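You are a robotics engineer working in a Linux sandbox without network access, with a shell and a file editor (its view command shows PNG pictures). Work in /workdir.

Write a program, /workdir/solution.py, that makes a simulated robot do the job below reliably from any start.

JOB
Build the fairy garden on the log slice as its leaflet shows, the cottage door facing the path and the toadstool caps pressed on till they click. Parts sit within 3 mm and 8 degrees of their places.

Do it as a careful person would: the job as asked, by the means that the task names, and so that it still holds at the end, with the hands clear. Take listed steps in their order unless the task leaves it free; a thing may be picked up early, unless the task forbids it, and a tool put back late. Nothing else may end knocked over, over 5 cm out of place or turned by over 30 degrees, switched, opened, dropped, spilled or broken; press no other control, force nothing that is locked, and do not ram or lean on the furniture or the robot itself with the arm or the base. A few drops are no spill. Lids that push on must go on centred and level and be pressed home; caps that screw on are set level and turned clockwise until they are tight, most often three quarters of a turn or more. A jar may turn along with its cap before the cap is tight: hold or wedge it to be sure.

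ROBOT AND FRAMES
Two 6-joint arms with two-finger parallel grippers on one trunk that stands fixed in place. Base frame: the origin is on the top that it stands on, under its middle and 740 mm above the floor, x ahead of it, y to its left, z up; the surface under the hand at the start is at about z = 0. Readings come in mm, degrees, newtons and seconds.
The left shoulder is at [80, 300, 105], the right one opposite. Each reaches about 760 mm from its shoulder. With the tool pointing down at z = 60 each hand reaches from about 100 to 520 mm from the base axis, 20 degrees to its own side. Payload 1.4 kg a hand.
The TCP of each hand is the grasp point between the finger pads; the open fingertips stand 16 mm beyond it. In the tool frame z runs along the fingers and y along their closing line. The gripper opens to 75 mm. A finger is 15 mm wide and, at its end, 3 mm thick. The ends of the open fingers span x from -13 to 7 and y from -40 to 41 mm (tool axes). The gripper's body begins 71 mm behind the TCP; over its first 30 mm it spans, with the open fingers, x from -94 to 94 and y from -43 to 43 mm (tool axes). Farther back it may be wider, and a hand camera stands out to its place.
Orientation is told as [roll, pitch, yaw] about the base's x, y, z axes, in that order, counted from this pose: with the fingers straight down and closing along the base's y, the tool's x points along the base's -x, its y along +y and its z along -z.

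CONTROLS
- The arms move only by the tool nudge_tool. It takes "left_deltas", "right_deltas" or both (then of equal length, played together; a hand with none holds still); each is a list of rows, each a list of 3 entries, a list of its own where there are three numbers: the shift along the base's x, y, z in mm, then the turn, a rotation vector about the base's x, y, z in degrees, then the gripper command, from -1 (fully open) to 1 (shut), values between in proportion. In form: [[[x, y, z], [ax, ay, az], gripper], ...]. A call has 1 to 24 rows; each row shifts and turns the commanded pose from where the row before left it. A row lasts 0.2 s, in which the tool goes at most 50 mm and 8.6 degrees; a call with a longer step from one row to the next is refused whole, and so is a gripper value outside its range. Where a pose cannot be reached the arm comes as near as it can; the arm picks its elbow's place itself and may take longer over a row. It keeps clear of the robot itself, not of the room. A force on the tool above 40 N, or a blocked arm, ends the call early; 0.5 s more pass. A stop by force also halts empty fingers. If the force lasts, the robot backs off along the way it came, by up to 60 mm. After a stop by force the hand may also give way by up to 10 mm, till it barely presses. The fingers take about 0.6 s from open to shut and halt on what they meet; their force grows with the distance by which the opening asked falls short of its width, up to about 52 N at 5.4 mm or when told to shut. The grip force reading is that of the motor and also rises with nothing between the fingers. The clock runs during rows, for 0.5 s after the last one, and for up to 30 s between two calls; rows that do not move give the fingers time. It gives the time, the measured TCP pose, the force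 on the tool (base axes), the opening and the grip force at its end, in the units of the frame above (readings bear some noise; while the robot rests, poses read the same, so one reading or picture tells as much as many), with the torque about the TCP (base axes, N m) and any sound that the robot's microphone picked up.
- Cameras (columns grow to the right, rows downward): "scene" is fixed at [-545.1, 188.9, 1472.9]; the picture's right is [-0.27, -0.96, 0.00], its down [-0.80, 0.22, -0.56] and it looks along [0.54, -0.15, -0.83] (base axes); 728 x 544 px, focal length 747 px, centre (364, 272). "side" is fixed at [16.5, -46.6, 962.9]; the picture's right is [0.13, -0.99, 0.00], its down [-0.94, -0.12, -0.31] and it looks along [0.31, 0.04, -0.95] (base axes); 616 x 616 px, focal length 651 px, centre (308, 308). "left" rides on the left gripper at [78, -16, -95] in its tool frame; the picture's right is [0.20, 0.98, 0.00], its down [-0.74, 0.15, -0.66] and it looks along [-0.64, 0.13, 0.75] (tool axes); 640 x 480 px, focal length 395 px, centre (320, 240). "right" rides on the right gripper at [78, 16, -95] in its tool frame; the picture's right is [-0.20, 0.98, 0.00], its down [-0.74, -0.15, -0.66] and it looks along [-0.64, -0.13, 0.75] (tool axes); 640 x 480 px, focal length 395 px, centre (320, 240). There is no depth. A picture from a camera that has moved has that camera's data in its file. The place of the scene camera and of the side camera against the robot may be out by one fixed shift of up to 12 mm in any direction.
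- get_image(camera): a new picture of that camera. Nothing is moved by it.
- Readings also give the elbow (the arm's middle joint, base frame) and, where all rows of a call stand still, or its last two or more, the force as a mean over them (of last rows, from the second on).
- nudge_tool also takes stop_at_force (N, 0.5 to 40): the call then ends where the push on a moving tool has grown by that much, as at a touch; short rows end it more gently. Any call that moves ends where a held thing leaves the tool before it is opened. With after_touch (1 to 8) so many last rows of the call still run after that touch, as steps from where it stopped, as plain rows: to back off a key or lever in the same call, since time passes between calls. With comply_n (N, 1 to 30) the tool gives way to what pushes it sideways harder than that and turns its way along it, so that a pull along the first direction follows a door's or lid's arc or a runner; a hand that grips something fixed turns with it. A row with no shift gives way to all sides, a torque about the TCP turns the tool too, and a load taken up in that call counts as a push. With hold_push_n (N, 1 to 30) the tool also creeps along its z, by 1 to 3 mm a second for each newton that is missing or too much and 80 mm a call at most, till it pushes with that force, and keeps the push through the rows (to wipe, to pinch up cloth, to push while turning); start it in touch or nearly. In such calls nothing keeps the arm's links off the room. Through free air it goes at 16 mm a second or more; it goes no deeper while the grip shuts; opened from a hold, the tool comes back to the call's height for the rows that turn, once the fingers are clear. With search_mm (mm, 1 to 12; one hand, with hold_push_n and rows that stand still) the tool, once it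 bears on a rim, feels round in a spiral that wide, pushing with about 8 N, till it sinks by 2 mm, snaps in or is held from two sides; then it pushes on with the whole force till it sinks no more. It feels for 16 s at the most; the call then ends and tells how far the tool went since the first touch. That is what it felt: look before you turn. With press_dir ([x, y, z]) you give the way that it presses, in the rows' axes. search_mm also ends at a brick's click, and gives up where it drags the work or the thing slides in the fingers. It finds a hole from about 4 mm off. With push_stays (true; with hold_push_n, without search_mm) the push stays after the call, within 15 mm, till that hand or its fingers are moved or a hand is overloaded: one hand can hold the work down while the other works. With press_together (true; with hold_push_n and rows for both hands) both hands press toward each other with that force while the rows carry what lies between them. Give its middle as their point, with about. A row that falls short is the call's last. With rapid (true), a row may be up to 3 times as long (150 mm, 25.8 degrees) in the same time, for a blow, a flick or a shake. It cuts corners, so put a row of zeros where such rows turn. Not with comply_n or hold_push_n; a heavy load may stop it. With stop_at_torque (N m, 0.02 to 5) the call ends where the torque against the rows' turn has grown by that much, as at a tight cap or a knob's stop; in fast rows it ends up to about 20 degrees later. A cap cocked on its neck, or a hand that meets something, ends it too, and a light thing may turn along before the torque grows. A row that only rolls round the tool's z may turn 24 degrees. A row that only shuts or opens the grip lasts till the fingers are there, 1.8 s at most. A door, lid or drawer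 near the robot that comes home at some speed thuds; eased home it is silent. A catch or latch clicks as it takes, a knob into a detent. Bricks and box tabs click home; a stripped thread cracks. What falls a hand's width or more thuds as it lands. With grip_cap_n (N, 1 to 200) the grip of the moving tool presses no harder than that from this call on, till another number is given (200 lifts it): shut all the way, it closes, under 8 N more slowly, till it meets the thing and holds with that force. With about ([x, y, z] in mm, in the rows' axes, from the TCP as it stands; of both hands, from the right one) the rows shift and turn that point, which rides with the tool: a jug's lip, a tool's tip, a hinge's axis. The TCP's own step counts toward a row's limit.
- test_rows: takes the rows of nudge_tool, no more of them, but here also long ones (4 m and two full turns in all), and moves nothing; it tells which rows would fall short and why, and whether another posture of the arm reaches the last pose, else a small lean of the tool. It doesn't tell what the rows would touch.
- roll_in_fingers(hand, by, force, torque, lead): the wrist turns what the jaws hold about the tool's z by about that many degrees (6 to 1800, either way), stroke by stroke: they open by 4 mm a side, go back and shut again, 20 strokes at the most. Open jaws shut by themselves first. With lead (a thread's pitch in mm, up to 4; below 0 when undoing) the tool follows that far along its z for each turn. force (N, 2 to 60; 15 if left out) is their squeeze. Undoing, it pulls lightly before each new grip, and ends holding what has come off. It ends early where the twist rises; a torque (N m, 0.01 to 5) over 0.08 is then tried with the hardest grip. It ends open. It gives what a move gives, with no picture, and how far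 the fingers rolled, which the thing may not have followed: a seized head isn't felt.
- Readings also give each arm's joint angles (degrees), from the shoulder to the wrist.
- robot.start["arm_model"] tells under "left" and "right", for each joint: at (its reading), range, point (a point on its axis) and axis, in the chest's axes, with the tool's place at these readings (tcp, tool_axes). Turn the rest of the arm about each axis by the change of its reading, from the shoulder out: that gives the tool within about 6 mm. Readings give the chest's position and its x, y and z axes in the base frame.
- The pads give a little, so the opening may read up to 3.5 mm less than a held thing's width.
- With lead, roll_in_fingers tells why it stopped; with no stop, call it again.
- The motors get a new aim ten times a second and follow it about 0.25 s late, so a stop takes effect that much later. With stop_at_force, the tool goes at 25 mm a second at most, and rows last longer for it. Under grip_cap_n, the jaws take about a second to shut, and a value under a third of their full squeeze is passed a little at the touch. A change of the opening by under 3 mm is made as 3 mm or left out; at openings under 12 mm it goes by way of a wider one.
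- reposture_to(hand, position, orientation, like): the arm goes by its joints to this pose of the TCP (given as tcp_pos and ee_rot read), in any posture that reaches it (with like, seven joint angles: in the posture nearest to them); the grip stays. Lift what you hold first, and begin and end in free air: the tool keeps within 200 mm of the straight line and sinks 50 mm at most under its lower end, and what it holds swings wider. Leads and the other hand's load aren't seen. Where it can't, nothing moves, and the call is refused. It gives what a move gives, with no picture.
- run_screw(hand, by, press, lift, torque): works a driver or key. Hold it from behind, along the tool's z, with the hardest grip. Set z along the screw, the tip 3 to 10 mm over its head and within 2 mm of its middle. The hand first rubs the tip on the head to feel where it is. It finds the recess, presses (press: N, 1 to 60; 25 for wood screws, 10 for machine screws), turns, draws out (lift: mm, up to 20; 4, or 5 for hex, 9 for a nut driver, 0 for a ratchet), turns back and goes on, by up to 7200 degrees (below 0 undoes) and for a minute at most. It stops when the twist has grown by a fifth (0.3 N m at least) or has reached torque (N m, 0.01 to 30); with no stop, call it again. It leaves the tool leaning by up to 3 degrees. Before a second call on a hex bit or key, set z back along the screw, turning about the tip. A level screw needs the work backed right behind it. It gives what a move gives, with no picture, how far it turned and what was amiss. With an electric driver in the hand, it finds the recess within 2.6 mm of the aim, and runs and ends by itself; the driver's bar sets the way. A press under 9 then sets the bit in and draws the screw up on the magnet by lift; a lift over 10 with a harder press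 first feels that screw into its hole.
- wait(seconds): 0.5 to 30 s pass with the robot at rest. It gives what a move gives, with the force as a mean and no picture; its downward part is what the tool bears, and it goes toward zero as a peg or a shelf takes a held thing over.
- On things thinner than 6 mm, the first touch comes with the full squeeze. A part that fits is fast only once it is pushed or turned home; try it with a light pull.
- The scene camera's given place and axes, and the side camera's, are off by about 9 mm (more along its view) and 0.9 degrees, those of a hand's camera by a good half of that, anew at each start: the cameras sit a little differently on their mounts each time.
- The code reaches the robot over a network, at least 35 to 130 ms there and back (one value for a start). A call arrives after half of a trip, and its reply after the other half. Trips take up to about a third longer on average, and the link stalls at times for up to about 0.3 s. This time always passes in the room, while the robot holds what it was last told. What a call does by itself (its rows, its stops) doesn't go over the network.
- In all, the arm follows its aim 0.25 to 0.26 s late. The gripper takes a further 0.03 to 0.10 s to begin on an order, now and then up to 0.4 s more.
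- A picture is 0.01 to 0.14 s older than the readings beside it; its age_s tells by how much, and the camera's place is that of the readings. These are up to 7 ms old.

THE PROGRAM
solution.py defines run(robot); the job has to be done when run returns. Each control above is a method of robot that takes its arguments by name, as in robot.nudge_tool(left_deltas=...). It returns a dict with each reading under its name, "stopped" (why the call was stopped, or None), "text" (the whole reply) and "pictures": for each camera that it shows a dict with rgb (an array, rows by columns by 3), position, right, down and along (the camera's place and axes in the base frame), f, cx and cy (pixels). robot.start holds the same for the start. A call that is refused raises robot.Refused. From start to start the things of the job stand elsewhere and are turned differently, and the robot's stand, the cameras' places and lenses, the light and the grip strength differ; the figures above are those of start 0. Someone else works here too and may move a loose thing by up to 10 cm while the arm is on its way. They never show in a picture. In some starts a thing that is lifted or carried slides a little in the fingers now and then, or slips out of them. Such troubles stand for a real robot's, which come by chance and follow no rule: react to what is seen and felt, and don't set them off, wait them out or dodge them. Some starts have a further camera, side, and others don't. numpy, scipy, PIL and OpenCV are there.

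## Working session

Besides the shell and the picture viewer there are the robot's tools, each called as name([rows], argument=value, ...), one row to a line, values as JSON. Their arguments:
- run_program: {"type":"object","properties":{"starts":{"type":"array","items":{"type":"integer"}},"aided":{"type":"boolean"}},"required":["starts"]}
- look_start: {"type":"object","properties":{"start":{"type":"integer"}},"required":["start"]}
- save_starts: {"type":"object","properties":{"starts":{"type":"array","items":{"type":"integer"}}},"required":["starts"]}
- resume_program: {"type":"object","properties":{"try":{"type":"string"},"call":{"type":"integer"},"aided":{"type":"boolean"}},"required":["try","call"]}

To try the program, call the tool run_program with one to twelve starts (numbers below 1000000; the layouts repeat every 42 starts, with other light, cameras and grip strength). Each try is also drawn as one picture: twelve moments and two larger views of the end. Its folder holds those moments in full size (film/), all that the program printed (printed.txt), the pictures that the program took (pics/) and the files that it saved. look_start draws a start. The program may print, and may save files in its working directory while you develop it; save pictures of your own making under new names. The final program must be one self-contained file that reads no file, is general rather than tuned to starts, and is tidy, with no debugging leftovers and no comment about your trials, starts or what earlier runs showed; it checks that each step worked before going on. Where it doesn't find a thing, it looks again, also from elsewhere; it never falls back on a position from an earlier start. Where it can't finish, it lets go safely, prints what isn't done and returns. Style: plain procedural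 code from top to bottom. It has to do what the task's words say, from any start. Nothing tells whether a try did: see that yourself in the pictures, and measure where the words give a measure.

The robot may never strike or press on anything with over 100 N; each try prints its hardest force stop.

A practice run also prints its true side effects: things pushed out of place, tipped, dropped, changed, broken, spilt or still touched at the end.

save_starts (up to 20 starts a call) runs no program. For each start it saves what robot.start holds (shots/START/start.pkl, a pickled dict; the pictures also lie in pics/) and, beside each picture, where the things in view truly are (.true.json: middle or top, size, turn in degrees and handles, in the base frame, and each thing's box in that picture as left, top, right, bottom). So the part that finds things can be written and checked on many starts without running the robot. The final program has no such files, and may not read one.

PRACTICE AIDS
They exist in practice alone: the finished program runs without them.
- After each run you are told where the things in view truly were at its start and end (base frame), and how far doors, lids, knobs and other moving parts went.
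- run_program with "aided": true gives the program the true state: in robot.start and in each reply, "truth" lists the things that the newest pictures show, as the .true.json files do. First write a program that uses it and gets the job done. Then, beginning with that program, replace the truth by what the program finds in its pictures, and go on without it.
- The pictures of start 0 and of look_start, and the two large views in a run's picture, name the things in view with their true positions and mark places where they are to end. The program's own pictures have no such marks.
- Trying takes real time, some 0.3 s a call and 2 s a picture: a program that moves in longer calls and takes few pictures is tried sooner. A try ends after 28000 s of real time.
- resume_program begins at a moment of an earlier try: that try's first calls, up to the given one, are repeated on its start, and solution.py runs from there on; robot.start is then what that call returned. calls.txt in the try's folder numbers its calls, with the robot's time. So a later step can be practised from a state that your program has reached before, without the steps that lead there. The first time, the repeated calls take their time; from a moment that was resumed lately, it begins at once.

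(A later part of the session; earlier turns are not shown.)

View /workdir/runs/031_start210017/film.png

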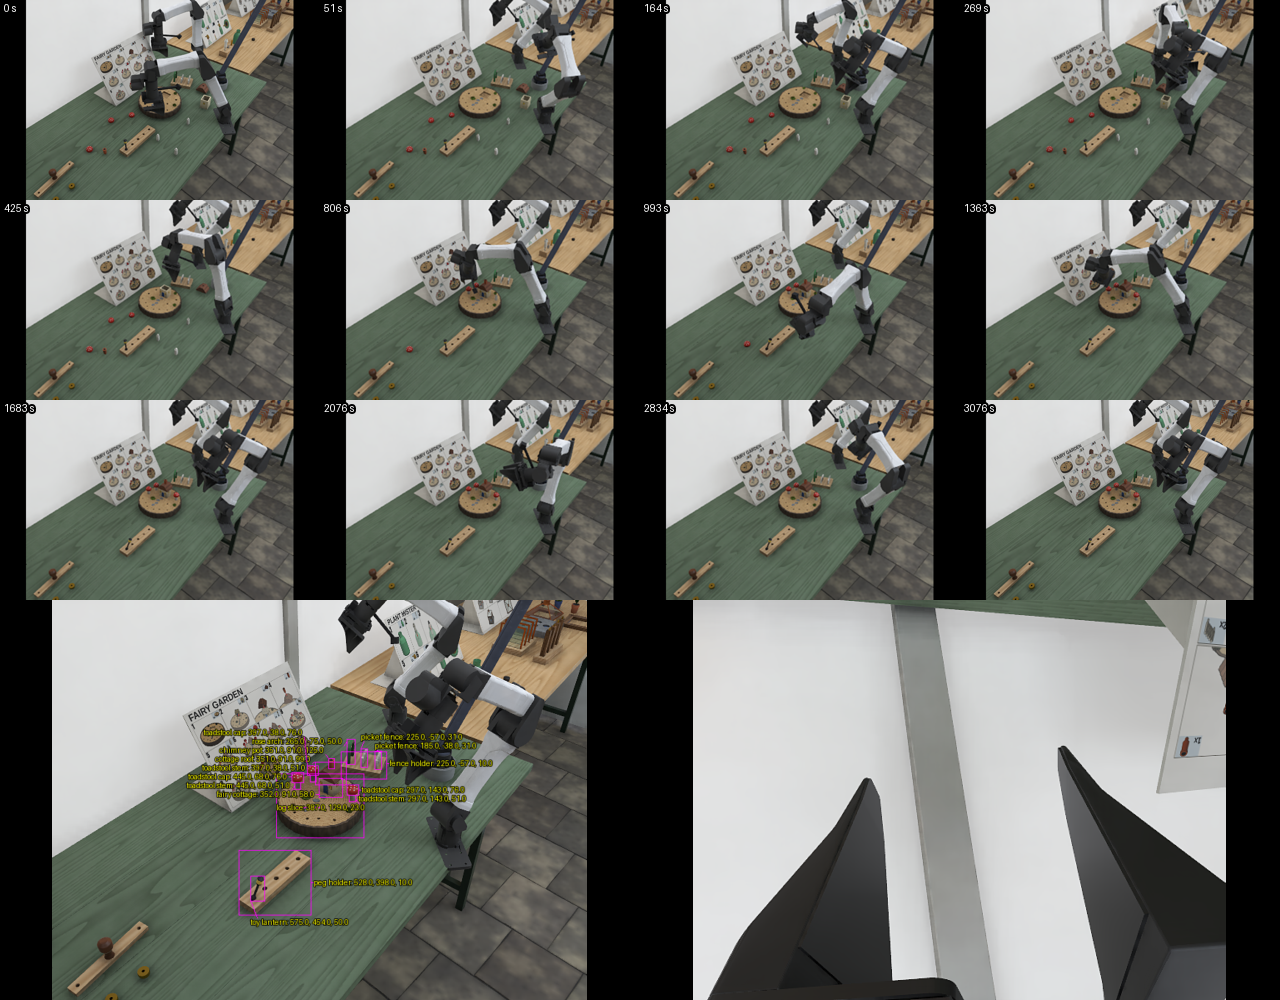

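```bash
cd /workdir && ls && cat src/p5.py
```

```text
__pycache__
a.log
b.log
base.py
build.sh
cal1.pkl
cal1.py
cal2.pkl
cal2.py
cal3.pkl
cal3.py
cal4.py
cal5.pkl
cal5.py
cf.py
col1.py
colfit.py
data.py
dbg.py
dl.py
e1.py
e10.py
e11.py
e2.py
e3.py
e4.py
e5.py
e6.py
e7.py
e8.py
e9.py
ed.py
final.py
final.sh
fing1.py
fing2.pkl
fing2.py
fitfk.py
fitshape.py
fv.py
grid.py
grips.py
hand.py
jumps.py
lag.py
lag2.py
mock.py
mock2.py
mont.py
off.py
off2.py
old
pics
ps.log
pv.py
rect.py
redo.py
rp.py
runs
shots
show.py
shp.py
slips.py
solution.py
src
src_ctx10
src_ctx11
src_ctx12
src_ctx3
src_ctx4
src_ctx5
src_ctx6
src_ctx7
src_ctx8
src_ctx9
st.py
start0
stiff.py
survey.py
survey.txt
sv.py
sweep.py
t.py
t1.py
t10.py
t11.py
t12.py
t13.py
t14.py
t15.py
t16.py
t17.py
t18.py
t19.py
t2.py
t20.py
t21.py
t22.py
t23.py
t24.py
t25.py
t26.py
t27.py
t28.py
t29.py
t3.py
t30.py
t31.py
t32.py
t33.py
t34.py
t35.py
t36.py
t37.py
t38.py
t39.py
t4.py
t40.py
t41.py
t42.py
t43.py
t44.py
t45.py
t5.py
t6.py
t7.py
t8.py
t9.py
tr.py
v


# ---------------------------------------------------------------- views, and what they tell of the arms

GOOD_FIT = 0.25


def joints_now(job, hand):
    turn = Rotation.from_euler("xyz", job["reply"][hand + "_ee_rot"], degrees=True).as_rotvec(degrees=True)
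    return solve_joints(hand, frame(turn, job["reply"][hand + "_tcp_pos"]) @ DOWN)


def opening_now(job, hand):
    return job["reply"][hand + "_grip_width"]


def tool_now(job, hand):
    return true_tool(hand, joints_now(job, hand), job["errors"][hand])


def view_of(rgb, focal):
    centre = (np.array(rgb.shape[1::-1]) - 1) / 2
    return {"smooth": cv2.GaussianBlur(rgb, (0, 0), 0.6), "focal": focal, "centre": centre}


def take_in(job, reply):
    """Keeps the robot's newest reply, counts the clicks that it has heard, and notices if the load is gone."""
    load = job["load"]
    before = tool_now(job, load["hand"])[:3, 3] if load else None
    job["reply"] = reply
    job["clicks"] += "snap" in reply["text"]
    if "heard" in reply["text"]: say("heard", reply["text"].split("heard")[1][:60])
    if load and opening_now(job, load["hand"]) < 1.5:
        here = tool_now(job, load["hand"])[:3, 3]
        job["load"], job["focus"] = None, (here + unit(before - here) * min(length(before - here), 80)) * (1, 1, 0)
        raise Setback(f"the {load['kind']} slipped out of the fingers")


def take_view(job, hand):
    """A new picture from a hand's camera, once the arm has stopped swinging, with the camera's pose."""
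    for _ in range(5):
        joints = joints_now(job, hand)
        take_in(job, job["robot"].wait(seconds=0.5))
        if abs(joints_now(job, hand) - joints).max() < 0.2:
            break
    picture = job["robot"].get_image(camera=hand)["pictures"][hand]
    joints = joints_now(job, hand)
    view = {**view_of(picture["rgb"], picture["f"]), "hand": hand, "joints": joints,
            "camera": true_camera(hand, joints, job["errors"][hand]), "opening": opening_now(job, hand),
            "other joints": joints_now(job, OTHER[hand])}
    job["views"].append(view)
    return view


def hide_robot(job, view):
    """Sorts a view's pixels by colour. Those on the robot, on its load and on the picture's border count as hidden."""
    hand, other = view["hand"], OTHER[view["hand"]]
    tool = inverse(true_mount(hand, job["errors"][hand]))
    in_hand = [(solid(finger_pieces(view["opening"], 62)), tool)]
    if job["load"] and job["load"]["hand"] == hand:
        in_hand.append((SHAPES[job["load"]["kind"]], tool @ job["load"]["pose"]))
    mask = mask_of(view, in_hand)
    mask[:3] = mask[round(0.85 * len(mask)):] = mask[:, :3] = mask[:, -3:] = 1
    for centres, radii in (arm_balls(hand, view["joints"], job["errors"][hand], np.zeros((0, 4))),
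                           arm_balls(other, view["other joints"], job["errors"][other], hand_balls(other, 75)),
                           (MAST_BALLS[:, :3], MAST_BALLS[:, 3])):
        for centre, radius in zip(carry(inverse(view["camera"]), centres), radii):
            if centre[2] > 2 * radius:
                pixel = project(view, centre).astype(int).tolist()
                cv2.circle(mask, pixel, int(radius * view["focal"] / centre[2]), 1, -1)
    view["bins"] = np.where(mask, HIDDEN, colour_bins(view["smooth"], job["greys"][hand]))
    return view


def look(job, hand):
    return hide_robot(job, take_view(job, hand))


def study_camera(job, hand):
    """Finds a camera's colour cast and how it sits on its hand, from the grey fingers in the mean of its pictures."""
    views = [view for view in job["views"] if view["hand"] == hand]
    view = view_of(np.uint8(np.mean([view["smooth"] for view in views], 0)), views[0]["focal"])
    pieces = finger_pieces(np.mean([view["opening"] for view in views]), 42)
    shape = solid([placed(piece, inverse(CAMERA_MOUNT[hand])) for piece in pieces])
    features, likeness = colour_features(view["smooth"]), LIKENESS[:, COLOUR_NAMES.index("grey")]
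    fingers = mask_of(view, [(shape, np.eye(4))])
    job["greys"][hand] = np.median(features[cv2.erode(fingers, np.ones((25, 25))) > 0], 0)
    dark = features[..., 2] < (job["greys"][hand][2] + np.median(features[fingers == 0, 2])) / 2
    view["bins"] = np.where(dark, likeness.argmax(), likeness.argmin())
    view["bins"][round(0.8 * len(dark)):] = HIDDEN
    starts = [match_colours(view, shape, shifted(depth * Z), [], 20)[2] for depth in range(-24, 25, 4)]
    covariance = np.diag([0.3, 0.3, 0.3, 6, 6, 6]) ** 2
    fits = [fit_edges(view, shape, np.eye(4), [], np.eye(4), covariance, start, 8) for start in starts]
    fit = max(fits, key=lambda fit: fit["edges"])
    say("mount", hand, job["greys"][hand], twist(inverse(fit["pose"])), fit["edges"], fit["count"])
    if fit["edges"] < 0.3:
        raise Setback(f"the {hand} fingers weren't found in their camera's pictures")
    job["errors"][hand][MOUNT] = job["usual errors"][hand][MOUNT] = twist(inverse(fit["pose"]))


def sighting_slopes(job, view, thing, pivot):
    """How a thing's pose in a view, about the pivot, depends on the arms' errors and the landmarks' places."""
    hand, errors = view["hand"], job["errors"][view["hand"]]
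    if "slopes" not in view:
        cameras = np.array([true_camera(hand, view["joints"], errors + change) for change in 0.01 * np.eye(24)])
        view["slopes"] = twist(inverse(true_camera(hand, view["joints"], errors)) @ cameras).T / 0.01
    slopes = np.zeros((6, 48 + 3 * len(job["landmarks"])))
    slopes[:, 24 * HANDS.index(hand):][:, :24] = -adjoint(inverse(pivot)) @ view["slopes"]
    slopes[2:5, 48 + 3 * thing["number"]:][:, :3] = np.eye(3)
    return slopes


def sighting_noise(pivot):
    """What the model of the arm leaves unexplained in a single view, in degrees and mm."""
    return np.repeat([0.2, 0.5 + 0.0015 * length(pivot[:3, 3])], 3)


def add_sighting(job, view, thing, fit):
    noise = sighting_noise(fit["pivot"])
    strengths, ways = np.linalg.eigh(fit["information"] * np.outer(noise, noise))
    strengths = np.maximum(strengths, 1e-6)
    weights = np.sqrt(strengths / (1 + strengths))
    root = weights[:, None] * ways.T / noise
    job["sightings"].append({
        "hand": view["hand"], "joints": view["joints"], "thing": thing, "root": root,
        "before": inverse(fit["pivot"]), "after": inverse(fit["pose"]) @ fit["pivot"],
        "offset": weights / strengths * (ways.T @ (fit["pull"] * noise)),
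        "slopes": root @ sighting_slopes(job, view, thing, fit["pivot"])})
    adjust(job)


def misfits_of(job):
    """How far each sighting is from what the arms' errors and the landmarks' places imply, in units of its noise."""
    misfits = np.zeros((len(job["sightings"]), 6))
    for hand in HANDS:
        rows = [row for row, sighting in enumerate(job["sightings"]) if sighting["hand"] == hand]
        if rows:
            joints, before, after, roots, offsets = (np.array([job["sightings"][row][key] for row in rows])
                                                     for key in ("joints", "before", "after", "root", "offset"))
            poses = np.array([job["sightings"][row]["thing"]["pose"] for row in rows])
            changes = twist(before @ inverse(true_camera(hand, joints, job["errors"][hand])) @ poses @ after)
            misfits[rows] = (roots @ changes[..., None])[..., 0] - offsets
    return misfits


def adjust(job):
    """Brings the arms' errors and the landmarks' places into line with all sightings."""
    count = len(job["landmarks"])
    stiffness = np.concatenate([ERROR_SPREAD] * 2 + [thing["doubt"] for thing in job["landmarks"]]) ** -2.0
    slopes = np.zeros((6 * len(job["sightings"]), len(stiffness)))
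    for row, sighting in enumerate(job["sightings"]):
        slopes[6 * row:6 * row + 6, :sighting["slopes"].shape[1]] = sighting["slopes"]
    for _ in range(4):
        misfits = misfits_of(job)
        weighted = slopes.T * np.repeat(1 / (1 + (misfits ** 2).sum(1) / 12), 6)
        job["covariance"] = np.linalg.inv(weighted @ slopes + np.diag(stiffness))
        strayed = np.append([job["errors"][hand] - job["usual errors"][hand] for hand in HANDS], np.zeros(3 * count))
        step = -job["covariance"] @ (weighted @ misfits.ravel() + stiffness * strayed)
        for hand, change in zip(HANDS, step[:48].reshape(2, -1)):
            job["errors"][hand] += change
        turns, shifts = np.split(step[48:].reshape(-1, 3), [1], 1)
        middles = np.reshape([middle_of(thing) for thing in job["landmarks"]], (-1, 3))
        for thing, move in zip(job["landmarks"], frame(turns * Z, middles + shifts @ [X, Y]) @ shifted(-middles)):
            thing["pose"] = move @ thing["pose"]
        if abs(slopes @ step).max(initial=0) < 1:
            break
    for hand in HANDS:
        views = [view for view in job["views"] if view["hand"] == hand]
        joints = np.reshape([view["joints"] for view in views], (-1, 6))
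        for view, camera in zip(views, true_camera(hand, joints, job["errors"][hand])):
            view["camera"] = camera


# ---------------------------------------------------------------- things

def middle_of(thing):
    return carry(thing["pose"], [SHAPES[thing["kind"]]["middle"]])[0]


def things_of(job, kind):
    return [thing for thing in job["things"] if thing["kind"] == kind]


def place_on(thing, x, y, z, turn):
    return thing["pose"] @ frame(turn * Z, (x, y, z))


def add_thing(job, kind, pose, doubt):
    """Enters a thing at rest, doubt mm from this pose. It remains a landmark also after it has left its place."""
    thing = {"kind": kind, "pose": pose, "number": len(job["landmarks"]), "doubt": (5, doubt, doubt)}
    job["landmarks"].append(thing)
    job["things"].append(thing)
    adjust(job)
    return thing


def forget(job, thing):
    job["things"] = [other for other in job["things"] if other is not thing]


def scene_for(job, view, thing):
    """The other things that lie near the line of sight to this one, in the camera's frame."""
    shape, back, scene = SHAPES[thing["kind"]], inverse(view["camera"]), []
    way = unit(middle_of(thing) - view["camera"][:3, 3])
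    for other in job["things"]:
        aside = length(np.cross(way, middle_of(other) - view["camera"][:3, 3]))
        if other is not thing and aside < shape["radius"] + SHAPES[other["kind"]]["radius"]:
            scene.append((SHAPES[other["kind"]], back @ other["pose"]))
    return scene


def view_worth(view, kind, pose):
    """How well a view would show such a thing: the share of it that is in the picture, and less from afar."""
    points = carry(inverse(view["camera"]) @ pose, SHAPES[kind]["skin"][::10])
    if points[:, 2].min() < 30:
        return 0
    return np.mean(bins_at(view, project(view, points)) != HIDDEN) ** 2 * 300 / points[:, 2].mean()


def best_views(job, kind, pose, count):
    worth = np.array([view_worth(view, kind, pose) for view in job["views"]])
    return [job["views"][index] for index in np.argsort(-worth)[:count] if worth[index] > 0.12]


def measure(view, kind, pose, others, pivot, covariance):
    """Fits a kind's shape near its expected pose. The fit's quality is high where edges and colours both agree."""
    shape = SHAPES[kind]
    spreads = np.sqrt(np.diag(covariance))
    start = match_colours(view, shape, pose, others, 2 + 3 * spreads[3:].max())[2]
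    slack = (1 + np.radians(spreads[:3].max()) * shape["radius"]) * view["focal"] / pivot[2, 3]
    fit = fit_edges(view, shape, pose, others, pivot, covariance, start, np.clip(1.5 * slack, 3, 9))
    agreement, share = colours_agree(view, shape, fit["pose"], others)
    return {**fit, "share": share, "quality": fit["edges"] * agreement}


def sight(job, view, thing):
    """Measures a thing at rest in a view, as far around its expected pose as that is in doubt."""
    back = inverse(view["camera"])
    pivot = back @ shifted(middle_of(thing))
    slopes = sighting_slopes(job, view, thing, pivot)
    covariance = slopes @ job["covariance"] @ slopes.T + np.diag(2 * sighting_noise(pivot)) ** 2
    return measure(view, thing["kind"], back @ thing["pose"], scene_for(job, view, thing), pivot, covariance)


def borne_out(fit):
    """Whether a fit shows a known thing to be there still. In deep shade its edges alone have to do."""
    return fit["count"] >= 10 and (fit["quality"] > GOOD_FIT or fit["edges"] > 0.55 and fit["quality"] > 0.08)


def mean_quality(fits):
    return sum(fit["quality"] * fit["share"] for fit in fits) / (sum(fit["share"] for fit in fits) + 0.15)


# ---------------------------------------------------------------- finding things

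CELL = 5
MAP_X, MAP_Y = np.arange(-250, 900, CELL), np.arange(-850, 851, CELL)
CELLS = grid(MAP_X, MAP_Y, [0])


def bins_of(view, points):
    """The colour bins that a view has for points in the base frame."""
    return bins_at(view, project(view, carry(inverse(view["camera"]), points)))


def covered_by(view, things):
    return mask_of(view, [(SHAPES[thing["kind"]], inverse(view["camera"]) @ thing["pose"]) for thing in things])


def ground_levels(job):
    """For each cell of the map, the height that a loose thing would rest on."""
    levels = np.zeros(len(CELLS))
    for thing in job["things"]:
        if thing["kind"] in TOPS:
            outline = SHAPES[thing["kind"]]["faces"][0]
            local = carry(inverse(thing["pose"]), CELLS + Z)
            levels[(local @ outline[:, :3].T + outline[:, 3] < 0).all(1)] = TOPS[thing["kind"]]
    return levels


def in_reach(points):
    """Whether points lie clear of the mast and near enough to an arm."""
    nearest = np.min([length(points - shoulder) for shoulder in SHOULDER.values()], 0)
    return (length(points[..., :2]) > 60) & (nearest < 800)


def likely_spots(job, kind, count):
    """The places where the kind's colour stands out most in a patch of its size, apart from known things."""
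    colour, ground = COLOUR_NAMES.index(KINDS[kind][0]), CELLS + np.outer(ground_levels(job), Z)
    size = np.sqrt(np.ptp(SHAPES[kind]["corners"][:, :2], axis=0).prod()) / 3 / CELL
    heights = [middle_of({"kind": kind, "pose": pose})[2] + 5 for pose in rest_poses(kind, 0 * Z, 360)]
    known = [thing for thing in job["things"] if kind in TOPS or thing["kind"] not in TOPS]
    views = [{**view, "bins": np.where(covered_by(view, known), HIDDEN, view["bins"])} for view in job["views"]]
    blobs = np.zeros((len(MAP_X), len(MAP_Y)), np.float32)
    for height in {min(heights), max(heights)}:
        bins = np.array([bins_of(view, ground + height * Z) for view in views])
        seen = bins != HIDDEN
        share = np.float32((LIKENESS[bins, colour] + seen).sum(0) / (2 * seen.sum(0) + 1)).reshape(blobs.shape)
        blobs = np.maximum(blobs, cv2.GaussianBlur(share, (0, 0), size) - cv2.GaussianBlur(share, (0, 0), 2.5 * size))
    peaks = np.flatnonzero((blobs >= cv2.dilate(blobs, np.ones((2 * int(size) + 5,) * 2))) & (blobs > 0.04))
    spots = ground[peaks[np.argsort(-blobs.ravel()[peaks])]]
    return spots[in_reach(spots)][:count]


def rest_poses(kind, spot, step):
    """The ways in which such a thing may rest with its middle over a spot on a level surface."""
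    shape, (_, period, rests) = SHAPES[kind], KINDS[kind]
    poses = []
    for rest in rests:
        turns = np.arange(0, period if rest in (UPRIGHT, UPSIDE_DOWN) else 360, step)
        foot = (*carry(frame(rest), [shape["middle"]])[0, :2], carry(frame(rest), shape["corners"])[:, 2].min())
        poses.extend(shifted(spot) @ turned(Z, turns) @ frame(rest, np.negative(foot)))
    return poses


def level_to(view, matched, pose):
    """The pose moved level so that the camera sees it where it was matched."""
    eye, target = view["camera"][:3, 3], (view["camera"] @ matched)[:3, 3]
    return shifted(eye + (target - eye) * (pose[2, 3] - eye[2]) / (target[2] - eye[2]) - pose[:3, 3]) @ pose


def upright_bonus(pose):
    return 0.06 * (pose[2, 2] > 0.99)


def rank_poses(job, kind, poses, reach):
    """The best score and the poses that the colours bear out best: all are tried in one view, a few in others too."""
    totals, shares = np.zeros(len(poses)), np.full(len(poses), 0.1)
    chosen, poses = range(len(poses)), list(poses)
    for number, view in enumerate(best_views(job, kind, poses[0], 4)):
        others = scene_for(job, view, {"kind": kind, "pose": poses[0]})
        for index in chosen:
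            pose = inverse(view["camera"]) @ poses[index]
            score, share, matched = match_colours(view, SHAPES[kind], pose, others, reach)
            totals[index] += score
            shares[index] += share
            if number == 0:
                poses[index] = level_to(view, matched, poses[index])
        chosen = sorted(chosen, key=lambda index: -totals[index] / shares[index] - upright_bonus(poses[index]))[:12]
    return totals[chosen[0]] / shares[chosen[0]], [poses[index] for index in chosen]


def choose_pose(job, kind, poses):
    """Lets the edges decide between the first few poses that differ clearly.

    A holder is also tried all along its length, since what stands in it can look like its end."""
    if kind in TOPS:
        poses = rank_poses(job, kind, poses[0] @ shifted(np.outer(range(-48, 49, 8), X)), 8)[1][:1] + poses
    distinct = []
    for pose in poses:
        if all(length(twist(inverse(other) @ pose)[:3]) > 40 for other in distinct):
            distinct.append(pose)
    if len(distinct) == 1 or kind == "slice":
        return distinct[0]
    views, marks = best_views(job, kind, poses[0], 3), []
    for pose in distinct[:5]:
        thing, covariance = {"kind": kind, "pose": pose}, np.diag([0.3, 0.3, 6, 3, 3, 0.7]) ** 2
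        marks.append(upright_bonus(pose) + mean_quality([
            measure(view, kind, inverse(view["camera"]) @ pose, scene_for(job, view, thing),
                    inverse(view["camera"]) @ shifted(middle_of(thing)), covariance) for view in views]))
    say("choose", np.array(marks), [twist(p)[:3].round().tolist() for p in distinct[:5]])
    return distinct[np.argmax(marks)]


def confirm(job, kind, pose, doubt):
    """Enters a thing about doubt mm from this pose if its shape fits in the views that show it, two at the least.

    Gives how well it fits. Less is asked of the arch, whose roses aren't in its shape."""
    known = {key: list(job[key]) for key in ("landmarks", "things", "sightings")}
    thing, fits = add_thing(job, kind, pose, doubt), []
    for view in best_views(job, kind, pose, 8):
        fits.append(sight(job, view, thing))
        if fits[-1]["quality"] > GOOD_FIT and fits[-1]["share"] > 0.35:
            add_sighting(job, view, thing, fits[-1])
    say("confirm", kind, middle_of(thing), mean_quality(fits), np.array([f["quality"] for f in fits]))
    if (mean_quality(fits) < (0.23 if kind == "arch" else 0.32) or len(job["sightings"]) < len(known["sightings"]) + 2
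            or not vacant(known, kind, thing["pose"])):
        job.update(known)
        adjust(job)
    return mean_quality(fits)


def vacant(job, kind, pose):
    """Whether such a thing could be here: within reach, and without running into the mast or a known thing."""
    middle = middle_of({"kind": kind, "pose": pose})
    inner = (middle + carry(pose, SHAPES[kind]["skin"][::10])) / 2
    for thing in job["things"]:
        faces = SHAPES[thing["kind"]]["faces"]
        heights = faces[..., :3] @ carry(inverse(thing["pose"]), inner).T + faces[..., 3:]
        if (heights < 0).all(1).any(0).mean() > 0.3 or length(middle - middle_of(thing)) < 10:
            return False
    return in_reach(middle)


def lacking(job, kind):
    return COUNTS[kind] - len(things_of(job, kind)) - bool(job["load"] and job["load"]["kind"] == kind)


def identify(job, kind, groups, reach):
    """Tries groups of poses, one group to a place, and enters the things of the kind that turn out to be there.

    Gives the promise and the pose of each place that is worth a closer look."""
    ranked = sorted((rank_poses(job, kind, poses, reach) for poses in groups), key=lambda pair: -pair[0])
    say(kind, [(round(float(s), 2), *p[0][:2, 3].round().tolist()) for s, p in ranked])
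    leads = []
    for score, poses in ranked:
        if score > 0.2 and lacking(job, kind) and vacant(job, kind, poses[0]):
            quality = confirm(job, kind, choose_pose(job, kind, poses), max(reach / 3, 5)) if score > 0.35 else 0.1
            leads.append((score + 2 * quality, poses[0]))
    return leads


def search(job, kind):
    """Looks in the present views for the things of a kind that are lacking, first in the holes that take them.

    Gives the points where there are signs of one still, the most promising first."""
    leads = []
    if lacking(job, kind):
        sockets = [[place_on(thing, *socket)] for thing in job["things"]
                   for socket in SOCKETS.get(thing["kind"], {}).get(kind, [])]
        leads += identify(job, kind, sockets, 5)
    if lacking(job, kind):
        spots = likely_spots(job, kind, lacking(job, kind) + 5)
        groups = [rest_poses(kind, spot, 6 if kind in TOPS else 15) for spot in spots]
        leads += identify(job, kind, groups, max(18, 0.42 * SHAPES[kind]["radius"]))
    return [middle_of({"kind": kind, "pose": pose}) for _, pose in sorted(leads, key=lambda lead: -lead[0])
            if lacking(job, kind) and vacant(job, kind, pose)]


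def leaflet_heights(job, cells, standing):
    """How high the cells can be taken where the leaflet, the nearest broad thing, leans away from the slice."""
    _, labels, sizes, _ = cv2.connectedComponentsWithStats(np.uint8(standing))
    offsets = (cells - middle_of(things_of(job, "slice")[0]))[..., :2]
    broad = offsets[standing & (sizes[labels, cv2.CC_STAT_AREA] > 300)]
    nearest = length(broad).min(initial=1e3)
    depths = offsets @ unit(broad[length(broad) < nearest + 15].sum(0)) - nearest
    return np.where((length(offsets) < nearest + 150) & (depths > -10), 50 + depths / 0.3, np.inf)


def map_clutter(job):
    """Points on all else that stands ahead of the robot: columns as high as no view shows the table through them."""
    cells = CELLS.reshape(len(MAP_X), -1, 3)[::2, ::2]
    views = []
    for view in job["views"]:
        shown = view["bins"] != HIDDEN
        bare = np.uint8(cv2.blur(LIKENESS[view["bins"], COLOUR_NAMES.index("table")], (5, 5)) > 0.3)
        bare |= cv2.dilate(covered_by(view, job["things"]), np.ones((9, 9))) & shown
        views.append({**view, "bins": cv2.morphologyEx(bare, cv2.MORPH_OPEN, np.ones((7, 7))) & shown})
    bare = np.any([bins_of(view, cells) for view in views], 0)
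    job["bare cells"] = cells[cv2.erode(np.uint8(bare), np.ones((9, 9))) > 0]
    from_feet = np.min([length(cells - SHOULDER[hand] * (1, 1, 0)) for hand in HANDS], 0)
    standing, layers = ~bare & (from_feet > 130) & (length(cells) > 80) & (cells[..., 0] >= 0), []
    limits = np.minimum(270 + np.maximum(from_feet - 330, 0), leaflet_heights(job, cells, standing))
    for height in range(5, 500, 10):
        standing &= height < limits
        standing[standing] = ~np.any([bins_of(view, cells[standing] + height * Z) for view in views], 0)
        layers.append(standing.copy())
    layers = np.array(layers)
    level, row, column = np.nonzero(layers & ~binary_erosion(layers, border_value=1))
    job["clutter"] = cells[row, column] + np.outer(5 + 10 * level, Z)
```

```bash
cd /workdir && ls tries 2>/dev/null | tail -5; d=$(ls -d */031_start210017 2>/dev/null || ls -d 031_start210017); echo $d; head -120 $d/say.txt | cut -c1-220
```

```text
runs/031_start210017
4 10s ====== cottage (0, 52, 28, 0)
5 10s travel left [[-10.0, -38.0, 91.0, 82.0, 75.0, 80.0]]
41 66s travel right [[-10.0, -38.0, 91.0, 82.0, 75.0, 80.0]]
77 123s mount left [0.009999999776482582, -0.009999999776482582, 4.630000114440918] [0.09, 0.01, -0.06, 1.81, 3.43, -5.41] 0.52 430
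77 123s mount right [-0.029999999329447746, 0.009999999776482582, 4.289999961853027] [0.02, 0.03, -0.34, -1.34, -2.16, 2.25] 0.55 385
77 123s slice []
77 123s slice [(0.64, 406.0, 124.0), (0.22, 97.0, -627.0), (0.09, -33.0, -927.0)]
77 123s confirm slice [378.47, 126.65, 26.5] 0.56 [0.72, 0.3, 0.74, 0.65, 0.73, 0.19, 0.2, 0.73]
77 123s fence holder []
77 123s fence holder [(0.68, 214.0, -56.0), (0.49, 33.0, -479.0), (0.49, 164.0, -590.0), (0.41, -95.0, -858.0), (0.27, 453.0, -163.0), (0.12, 487.0, 345.0)]
77 123s choose [0.59, 0.22] [[0.0, 0.0, 66.0], [0.0, 0.0, 156.0]]
77 123s confirm fence holder [214.93, -56.23, 10.0] 0.47 [0.55, 0.49, 0.62, 0.53, 0.48, 0.14, 0.55, 0.49]
77 123s peg holder []
77 123s peg holder [(0.45, 158.0, -657.0), (0.42, 65.0, -461.0), (0.38, -33.0, -844.0), (0.31, 504.0, -116.0), (0.25, 488.0, -63.0), (0.22, 482.0, 364.0)]
77 123s choose [0.27, 0.22] [[0.0, 0.0, 48.0], [0.0, 0.0, 138.0]]
77 123s confirm peg holder [156.38, -659.87, 10.0] 0.2 [0.25, 0.21, 0.19]
77 123s choose [0.22, 0.09, 0.08] [[0.0, 0.0, 132.0], [0.0, 0.0, 174.0], [0.0, 0.0, 66.0]]
77 123s confirm peg holder [56.76, -451.83, 10.0] 0.17 [0.19, 0.19]
77 123s choose [0.18, 0.07] [[0.0, 0.0, 48.0], [0.0, 0.0, 90.0]]
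77 123s confirm peg holder [-32.83, -841.15, 10.0] 0.15 [0.21, 0.11, 0.17]
77 123s cottage [(-0.27, 348.0, 88.0)]
77 123s cottage [(0.69, 123.0, 178.0), (0.47, 539.0, 430.0), (0.42, 586.0, 74.0), (0.41, 483.0, 366.0), (0.34, 503.0, 400.0), (0.27, 501.0, 825.0)]
77 123s choose [0.53, 0.47, 0.37, 0.26] [[0.0, 0.0, 60.0], [-0.0, -0.0, -135.0], [0.0, 0.0, 150.0], [0.0, 0.0, -30.0]]
77 123s confirm cottage [125.98, 176.7, 30.05] 0.51 [0.49, 0.43, 0.58, 0.59]
77 123s roof [(0.0, 343.0, 90.0)]
77 123s roof [(0.91, 103.0, 32.0), (0.42, 402.0, -129.0), (0.14, 677.0, 456.0), (0.13, 793.0, -159.0)]
77 123s choose [0.59, 0.25, 0.18] [[0.0, 0.0, 135.0], [0.0, 0.0, 45.0], [33.0, 14.0, -132.0]]
77 123s confirm roof [103.11, 33.06, 19.2] 0.56 [0.57, 0.57, 0.54, 0.57, 0.59, 0.66]
77 123s fence [(0.86, 217.0, -56.0), (0.83, 176.0, -37.0), (0.08, 375.0, 218.0), (0.04, 474.0, 126.0), (0.04, 261.0, -74.0)]
77 123s confirm fence [215.77, -56.5, 32.25] 0.48 [0.61, 0.47, 0.6, 0.52, 0.21, 0.6, 0.44]
77 123s confirm fence [175.85, -38.19, 32.25] 0.48 [0.63, 0.42, 0.59, 0.57, 0.17, 0.47, 0.62]
77 123s arch [(0.59, 259.0, -75.0), (0.03, 437.0, 194.0), (-0.0, 214.0, -59.0), (-0.01, 174.0, -40.0)]
77 123s confirm arch [256.6, -74.35, 49.5] 0.33 [0.37, 0.31, 0.48, 0.31, 0.29, 0.21, 0.42]
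77 123s stem [(0.06, 295.0, 138.0), (0.04, 436.0, 67.0), (0.03, 389.0, 38.0)]
77 123s stem [(0.68, 251.0, 310.0), (0.64, 348.0, 504.0), (0.62, 425.0, 406.0), (0.57, 9.0, 331.0), (0.48, 420.0, -90.0), (0.48, 352.0, 111.0), (0.41, 79.0, -604.0), (0.4, 328.0, -184.0)]
77 123s choose [0.4, 0.1, 0.09, 0.05] [[0.0, 0.0, 0.0], [91.0, -24.0, -23.0], [30.0, 114.0, 108.0], [78.0, -60.0, -57.0]]
77 123s confirm stem [251.56, 310.14, 23.5] 0.42 [0.33, 0.4, 0.44, 0.39, 0.42, 0.25, 0.6, 0.56]
77 123s choose [0.37, 0.17, 0.17, 0.12, 0.11] [[0.0, 0.0, 0.0], [84.0, -48.0, -46.0], [54.0, 93.0, 89.0], [16.0, 123.0, 116.0], [92.0, -12.0, -12.0]]
77 123s confirm stem [347.67, 501.51, 23.5] 0.34 [0.4, 0.27, 0.43, 0.37, 0.22, 0.37, 0.27, 0.45]
77 123s choose [0.4, 0.16, 0.18, 0.16, 0.17] [[0.0, 0.0, 0.0], [84.0, -48.0, -46.0], [54.0, 93.0, 89.0], [78.0, 60.0, 57.0], [63.0, -83.0, -78.0]]
77 123s confirm stem [421.89, 403.9, 23.5] 0.42 [0.28, 0.36, 0.38, 0.35, 0.41, 0.61, 0.51, 0.7]
77 123s cap [(0.04, 436.0, 68.0), (0.02, 388.0, 38.0), (0.02, 285.0, 143.0)]
77 123s cap [(0.57, 542.0, 204.0), (0.53, 648.0, 233.0), (0.51, 750.0, 422.0), (0.36, 815.0, -159.0), (0.29, 697.0, 461.0), (0.19, -116.0, 653.0), (0.18, 623.0, 69.0), (0.14, 521.0, 842.0)]
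77 123s choose [0.48, 0.33] [[0.0, 0.0, 0.0], [-180.0, -0.0, -0.0]]
77 123s confirm cap [544.03, 204.86, 9.5] 0.45 [0.45, 0.43, 0.48, 0.53, 0.5, 0.41, 0.42, 0.43]
77 123s choose [0.46, 0.31] [[0.0, 0.0, 0.0], [-180.0, -0.0, -0.0]]
77 123s confirm cap [654.28, 233.08, 9.5] 0.43 [0.43, 0.43, 0.42, 0.41, 0.49, 0.43, 0.41, 0.48]
77 123s choose [0.46, 0.35] [[0.0, 0.0, 0.0], [-180.0, -0.0, -0.0]]
77 123s confirm cap [754.95, 422.54, 9.5] 0.4 [0.45, 0.36, 0.45, 0.4, 0.37, 0.43]
77 123s lantern [(0.0, 340.0, 174.0)]
77 123s lantern [(0.28, 362.0, -134.0), (0.19, 627.0, 471.0), (0.16, 360.0, 121.0), (0.15, 397.0, 22.0), (0.12, 309.0, 243.0), (0.12, 271.0, 140.0)]
77 123s pot [(0.05, 343.0, 91.0)]
77 123s pot [(0.61, 670.0, 447.0), (0.23, 426.0, -133.0), (0.22, 756.0, 400.0), (0.2, 428.0, -154.0), (0.13, 730.0, -340.0), (0.11, 750.0, -395.0)]
77 123s choose [0.25, 0.34, 0.37, 0.18, 0.15] [[51.0, 88.0, 93.0], [-180.0, -0.0, -0.0], [0.0, 0.0, 0.0], [73.0, -56.0, -59.0], [73.0, 56.0, 59.0]]
77 123s confirm pot [677.05, 454.81, 17.05] 0.32 [0.43, 0.16, 0.38, 0.33, 0.34, 0.35]
77 123s peg holder []
77 123s peg holder [(0.46, 153.0, -664.0), (0.42, 66.0, -462.0), (0.38, -30.0, -845.0), (0.31, 503.0, -117.0), (0.26, 538.0, 16.0), (0.22, 484.0, 365.0)]
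77 123s choose [0.26, 0.22] [[0.0, 0.0, 48.0], [0.0, 0.0, 138.0]]
77 123s confirm peg holder [158.38, -657.69, 10.0] 0.2 [0.25, 0.21, 0.19]
77 123s choose [0.2, 0.09, 0.08] [[0.0, 0.0, 132.0], [0.0, 0.0, 174.0], [0.0, 0.0, 60.0]]
77 123s confirm peg holder [89.76, -486.34, 10.0] 0.16 [0.16, 0.2, 0.16]
77 123s choose [0.17, 0.08, 0.08] [[0.0, 0.0, 42.0], [0.0, 0.0, 84.0], [0.0, 0.0, 0.0]]
77 123s confirm peg holder [-23.92, -836.61, 10.0] 0.13 [0.18, 0.12, 0.12]
78 123s travel right [[-6.0, -16.0, 131.0, 56.0, 135.0, 36.0]]
81 158s peg holder []
81 158s peg holder [(0.5, 125.0, -640.0), (0.42, 66.0, -462.0), (0.38, -26.0, -845.0), (0.36, 92.0, -721.0), (0.31, 503.0, -117.0), (0.22, 484.0, 365.0)]
81 158s choose [0.18, 0.14] [[0.0, 0.0, 42.0], [0.0, 0.0, 138.0]]
81 158s confirm peg holder [139.64, -635.86, 10.0] 0.19 [0.15, 0.25, 0.21, 0.19]
81 158s choose [0.22, 0.08] [[0.0, 0.0, 132.0], [0.0, 0.0, 90.0]]
81 158s confirm peg holder [57.63, -450.67, 10.0] 0.18 [0.19, 0.19]
81 158s choose [0.17, 0.08, 0.07] [[0.0, 0.0, 48.0], [0.0, 0.0, 0.0], [0.0, 0.0, 96.0]]
81 158s confirm peg holder [-25.78, -838.75, 10.0] 0.15 [0.2, 0.1, 0.16, 0.17]
81 158s choose [0.19, 0.08, 0.07] [[0.0, 0.0, 42.0], [0.0, 0.0, 0.0], [0.0, 0.0, 108.0]]
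81 158s confirm peg holder [84.84, -710.29, 10.0] 0.14 [0.17, 0.12, 0.12, 0.15]
82 158s travel right [[0.0, -6.0, 129.0, 78.0, 121.0, 62.0]]
85 167s peg holder []
85 167s peg holder [(0.51, 100.0, -499.0), (0.5, 117.0, -639.0), (0.4, -29.0, -845.0), (0.38, 24.0, -707.0), (0.31, 499.0, -116.0), (0.22, 484.0, 365.0)]
85 167s confirm peg holder [108.28, -491.21, 10.0] 0.19 [0.34, 0.14, 0.18, 0.07]
85 167s choose [0.13, 0.24] [[0.0, 0.0, 42.0], [0.0, 0.0, 138.0]]
85 167s confirm peg holder [161.88, -546.16, 10.0] 0.18 [0.21, 0.23, 0.12, 0.2, 0.09]
85 167s choose [0.17, 0.08, 0.08] [[0.0, 0.0, 48.0], [0.0, 0.0, 90.0], [0.0, 0.0, 6.0]]
85 167s confirm peg holder [0.26, -793.07, 10.0] 0.15 [0.14, 0.14, 0.17, 0.17, 0.15]
85 167s choose [0.2, 0.08] [[0.0, 0.0, 48.0], [0.0, 0.0, 6.0]]
85 167s confirm peg holder [29.04, -730.38, 10.0] 0.15 [0.15, 0.13, 0.17, 0.18, 0.15]
86 167s travel right [[-26.0, -15.0, 109.0, 81.0, 106.0, 69.0]]
89 177s peg holder []
89 177s peg holder [(0.52, 99.0, -502.0), (0.5, 121.0, -647.0), (0.4, -29.0, -845.0), (0.4, -239.0, -625.0), (0.38, 24.0, -707.0), (0.31, 501.0, -116.0)]
89 177s confirm peg holder [108.04, -491.26, 10.0] 0.18 [0.33, 0.14, 0.14, 0.18, 0.06]
89 177s choose [0.2, 0.16] [[0.0, 0.0, 48.0], [0.0, 0.0, 138.0]]
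89 177s confirm peg holder [146.52, -632.46, 10.0] 0.21 [0.19, 0.24, 0.25, 0.21, 0.19, 0.19]
89 177s choose [0.16, 0.08, 0.06] [[0.0, 0.0, 48.0], [0.0, 0.0, 6.0], [0.0, 0.0, 96.0]]
89 177s confirm peg holder [-11.73, -799.25, 10.0] 0.15 [0.12, 0.17, 0.15, 0.2, 0.16, 0.16]
89 177s confirm peg holder [-214.93, -603.21, 10.0] 0.11 [0.13]
89 177s choose [0.2, 0.08] [[0.0, 0.0, 48.0], [0.0, 0.0, 6.0]]
89 177s confirm peg holder [29.04, -730.37, 10.0] 0.15 [0.15, 0.15, 0.17, 0.15, 0.18, 0.16]
89 177s lantern [(-0.0, 341.0, 173.0)]
89 177s lantern [(0.27, 369.0, -128.0), (0.19, 688.0, 524.0), (0.15, 371.0, 146.0), (0.14, 400.0, 37.0), (0.12, 316.0, 244.0), (0.11, 354.0, 90.0)]
91 177s travel right [[42.0, -11.0, 98.0, 82.0, 103.0, -72.0], [53.0, 20.0, 81.0, 78.0, 116.0, -101.0]]
96 199s lantern [(-0.0, 341.0, 173.0)]
96 199s lantern [(0.19, 688.0, 524.0), (0.18, 433.0, -104.0), (0.15, 393.0, 93.0), (0.14, 400.0, 37.0), (0.12, 316.0, 244.0), (0.11, 354.0, 90.0)]
98 199s travel right [[21.0, -24.0, 80.0, 83.0, 93.0, -78.0], [-20.0, -35.0, 95.0, 80.0, 90.0, 0.0]]
101 210s travel left [[73.0, 43.0, 60.0, 42.0, 53.0, -85.0]]
107 222s travel left [[80.0, 20.0, 67.0, 64.0, 62.0, 85.0], [77.0, 12.0, 81.0, 66.0, 67.0, 110.0]]
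113 234s travel left [[-20.0, -35.0, 95.0, 80.0, 90.0, 0.0]]
116 242s travel right [[70.0, 27.0, 70.0, 74.0, 54.0, 76.0]]
121 251s travel right [[91.0, 12.0, 81.0, 45.0, 86.0, 71.0]]
124 256s peg holder []
124 256s peg holder [(0.52, 64.0, -465.0), (0.5, 125.0, -640.0), (0.43, 43.0, -699.0), (0.41, -30.0, -844.0), (0.3, 501.0, -116.0), (0.22, 483.0, 364.0)]
124 256s choose [0.27, 0.07] [[0.0, 0.0, 138.0], [0.0, 0.0, 36.0]]
124 256s confirm peg holder [112.24, -453.89, 10.0] 0.18 [0.26, 0.07, 0.32, 0.1, 0.24]
124 256s choose [0.2, 0.15] [[0.0, 0.0, 42.0], [0.0, 0.0, 132.0]]
124 256s confirm peg holder [144.67, -629.03, 10.0] 0.2 [0.17, 0.24, 0.25, 0.21, 0.19, 0.22, 0.14]
124 256s confirm peg holder [10.93, -732.4, 10.0] 0.15 [0.14, 0.15, 0.14, 0.17, 0.16, 0.16, 0.18]
124 256s choose [0.13, 0.07] [[0.0, 0.0, 42.0], [0.0, 0.0, 84.0]]
124 256s confirm peg holder [-8.77, -800.24, 10.0] 0.13 [0.08, 0.12, 0.13, 0.16, 0.2, 0.14, 0.16]
127 256s travel right [[48.0, -6.0, 72.0, 65.0, 81.0, 17.0], [-135.0, -14.0, 82.0, 69.0, 76.0, -99.0], [-135.0, 6.0, 91.0, 74.0, 61.0, -101.0]]
133 287s peg holder []
133 287s peg holder [(0.51, 62.0, -464.0), (0.45, 120.0, -693.0), (0.38, -218.0, -608.0), (0.37, 142.0, -638.0), (0.31, 503.0, -117.0), (0.22, 484.0, 364.0)]
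133 287s choose [0.27, 0.1] [[0.0, 0.0, 138.0], [0.0, 0.0, 36.0]]
133 287s confirm peg holder [39.03, -451.26, 10.0] 0.16 [0.19, 0.15, 0.19, 0.11, 0.18]
```

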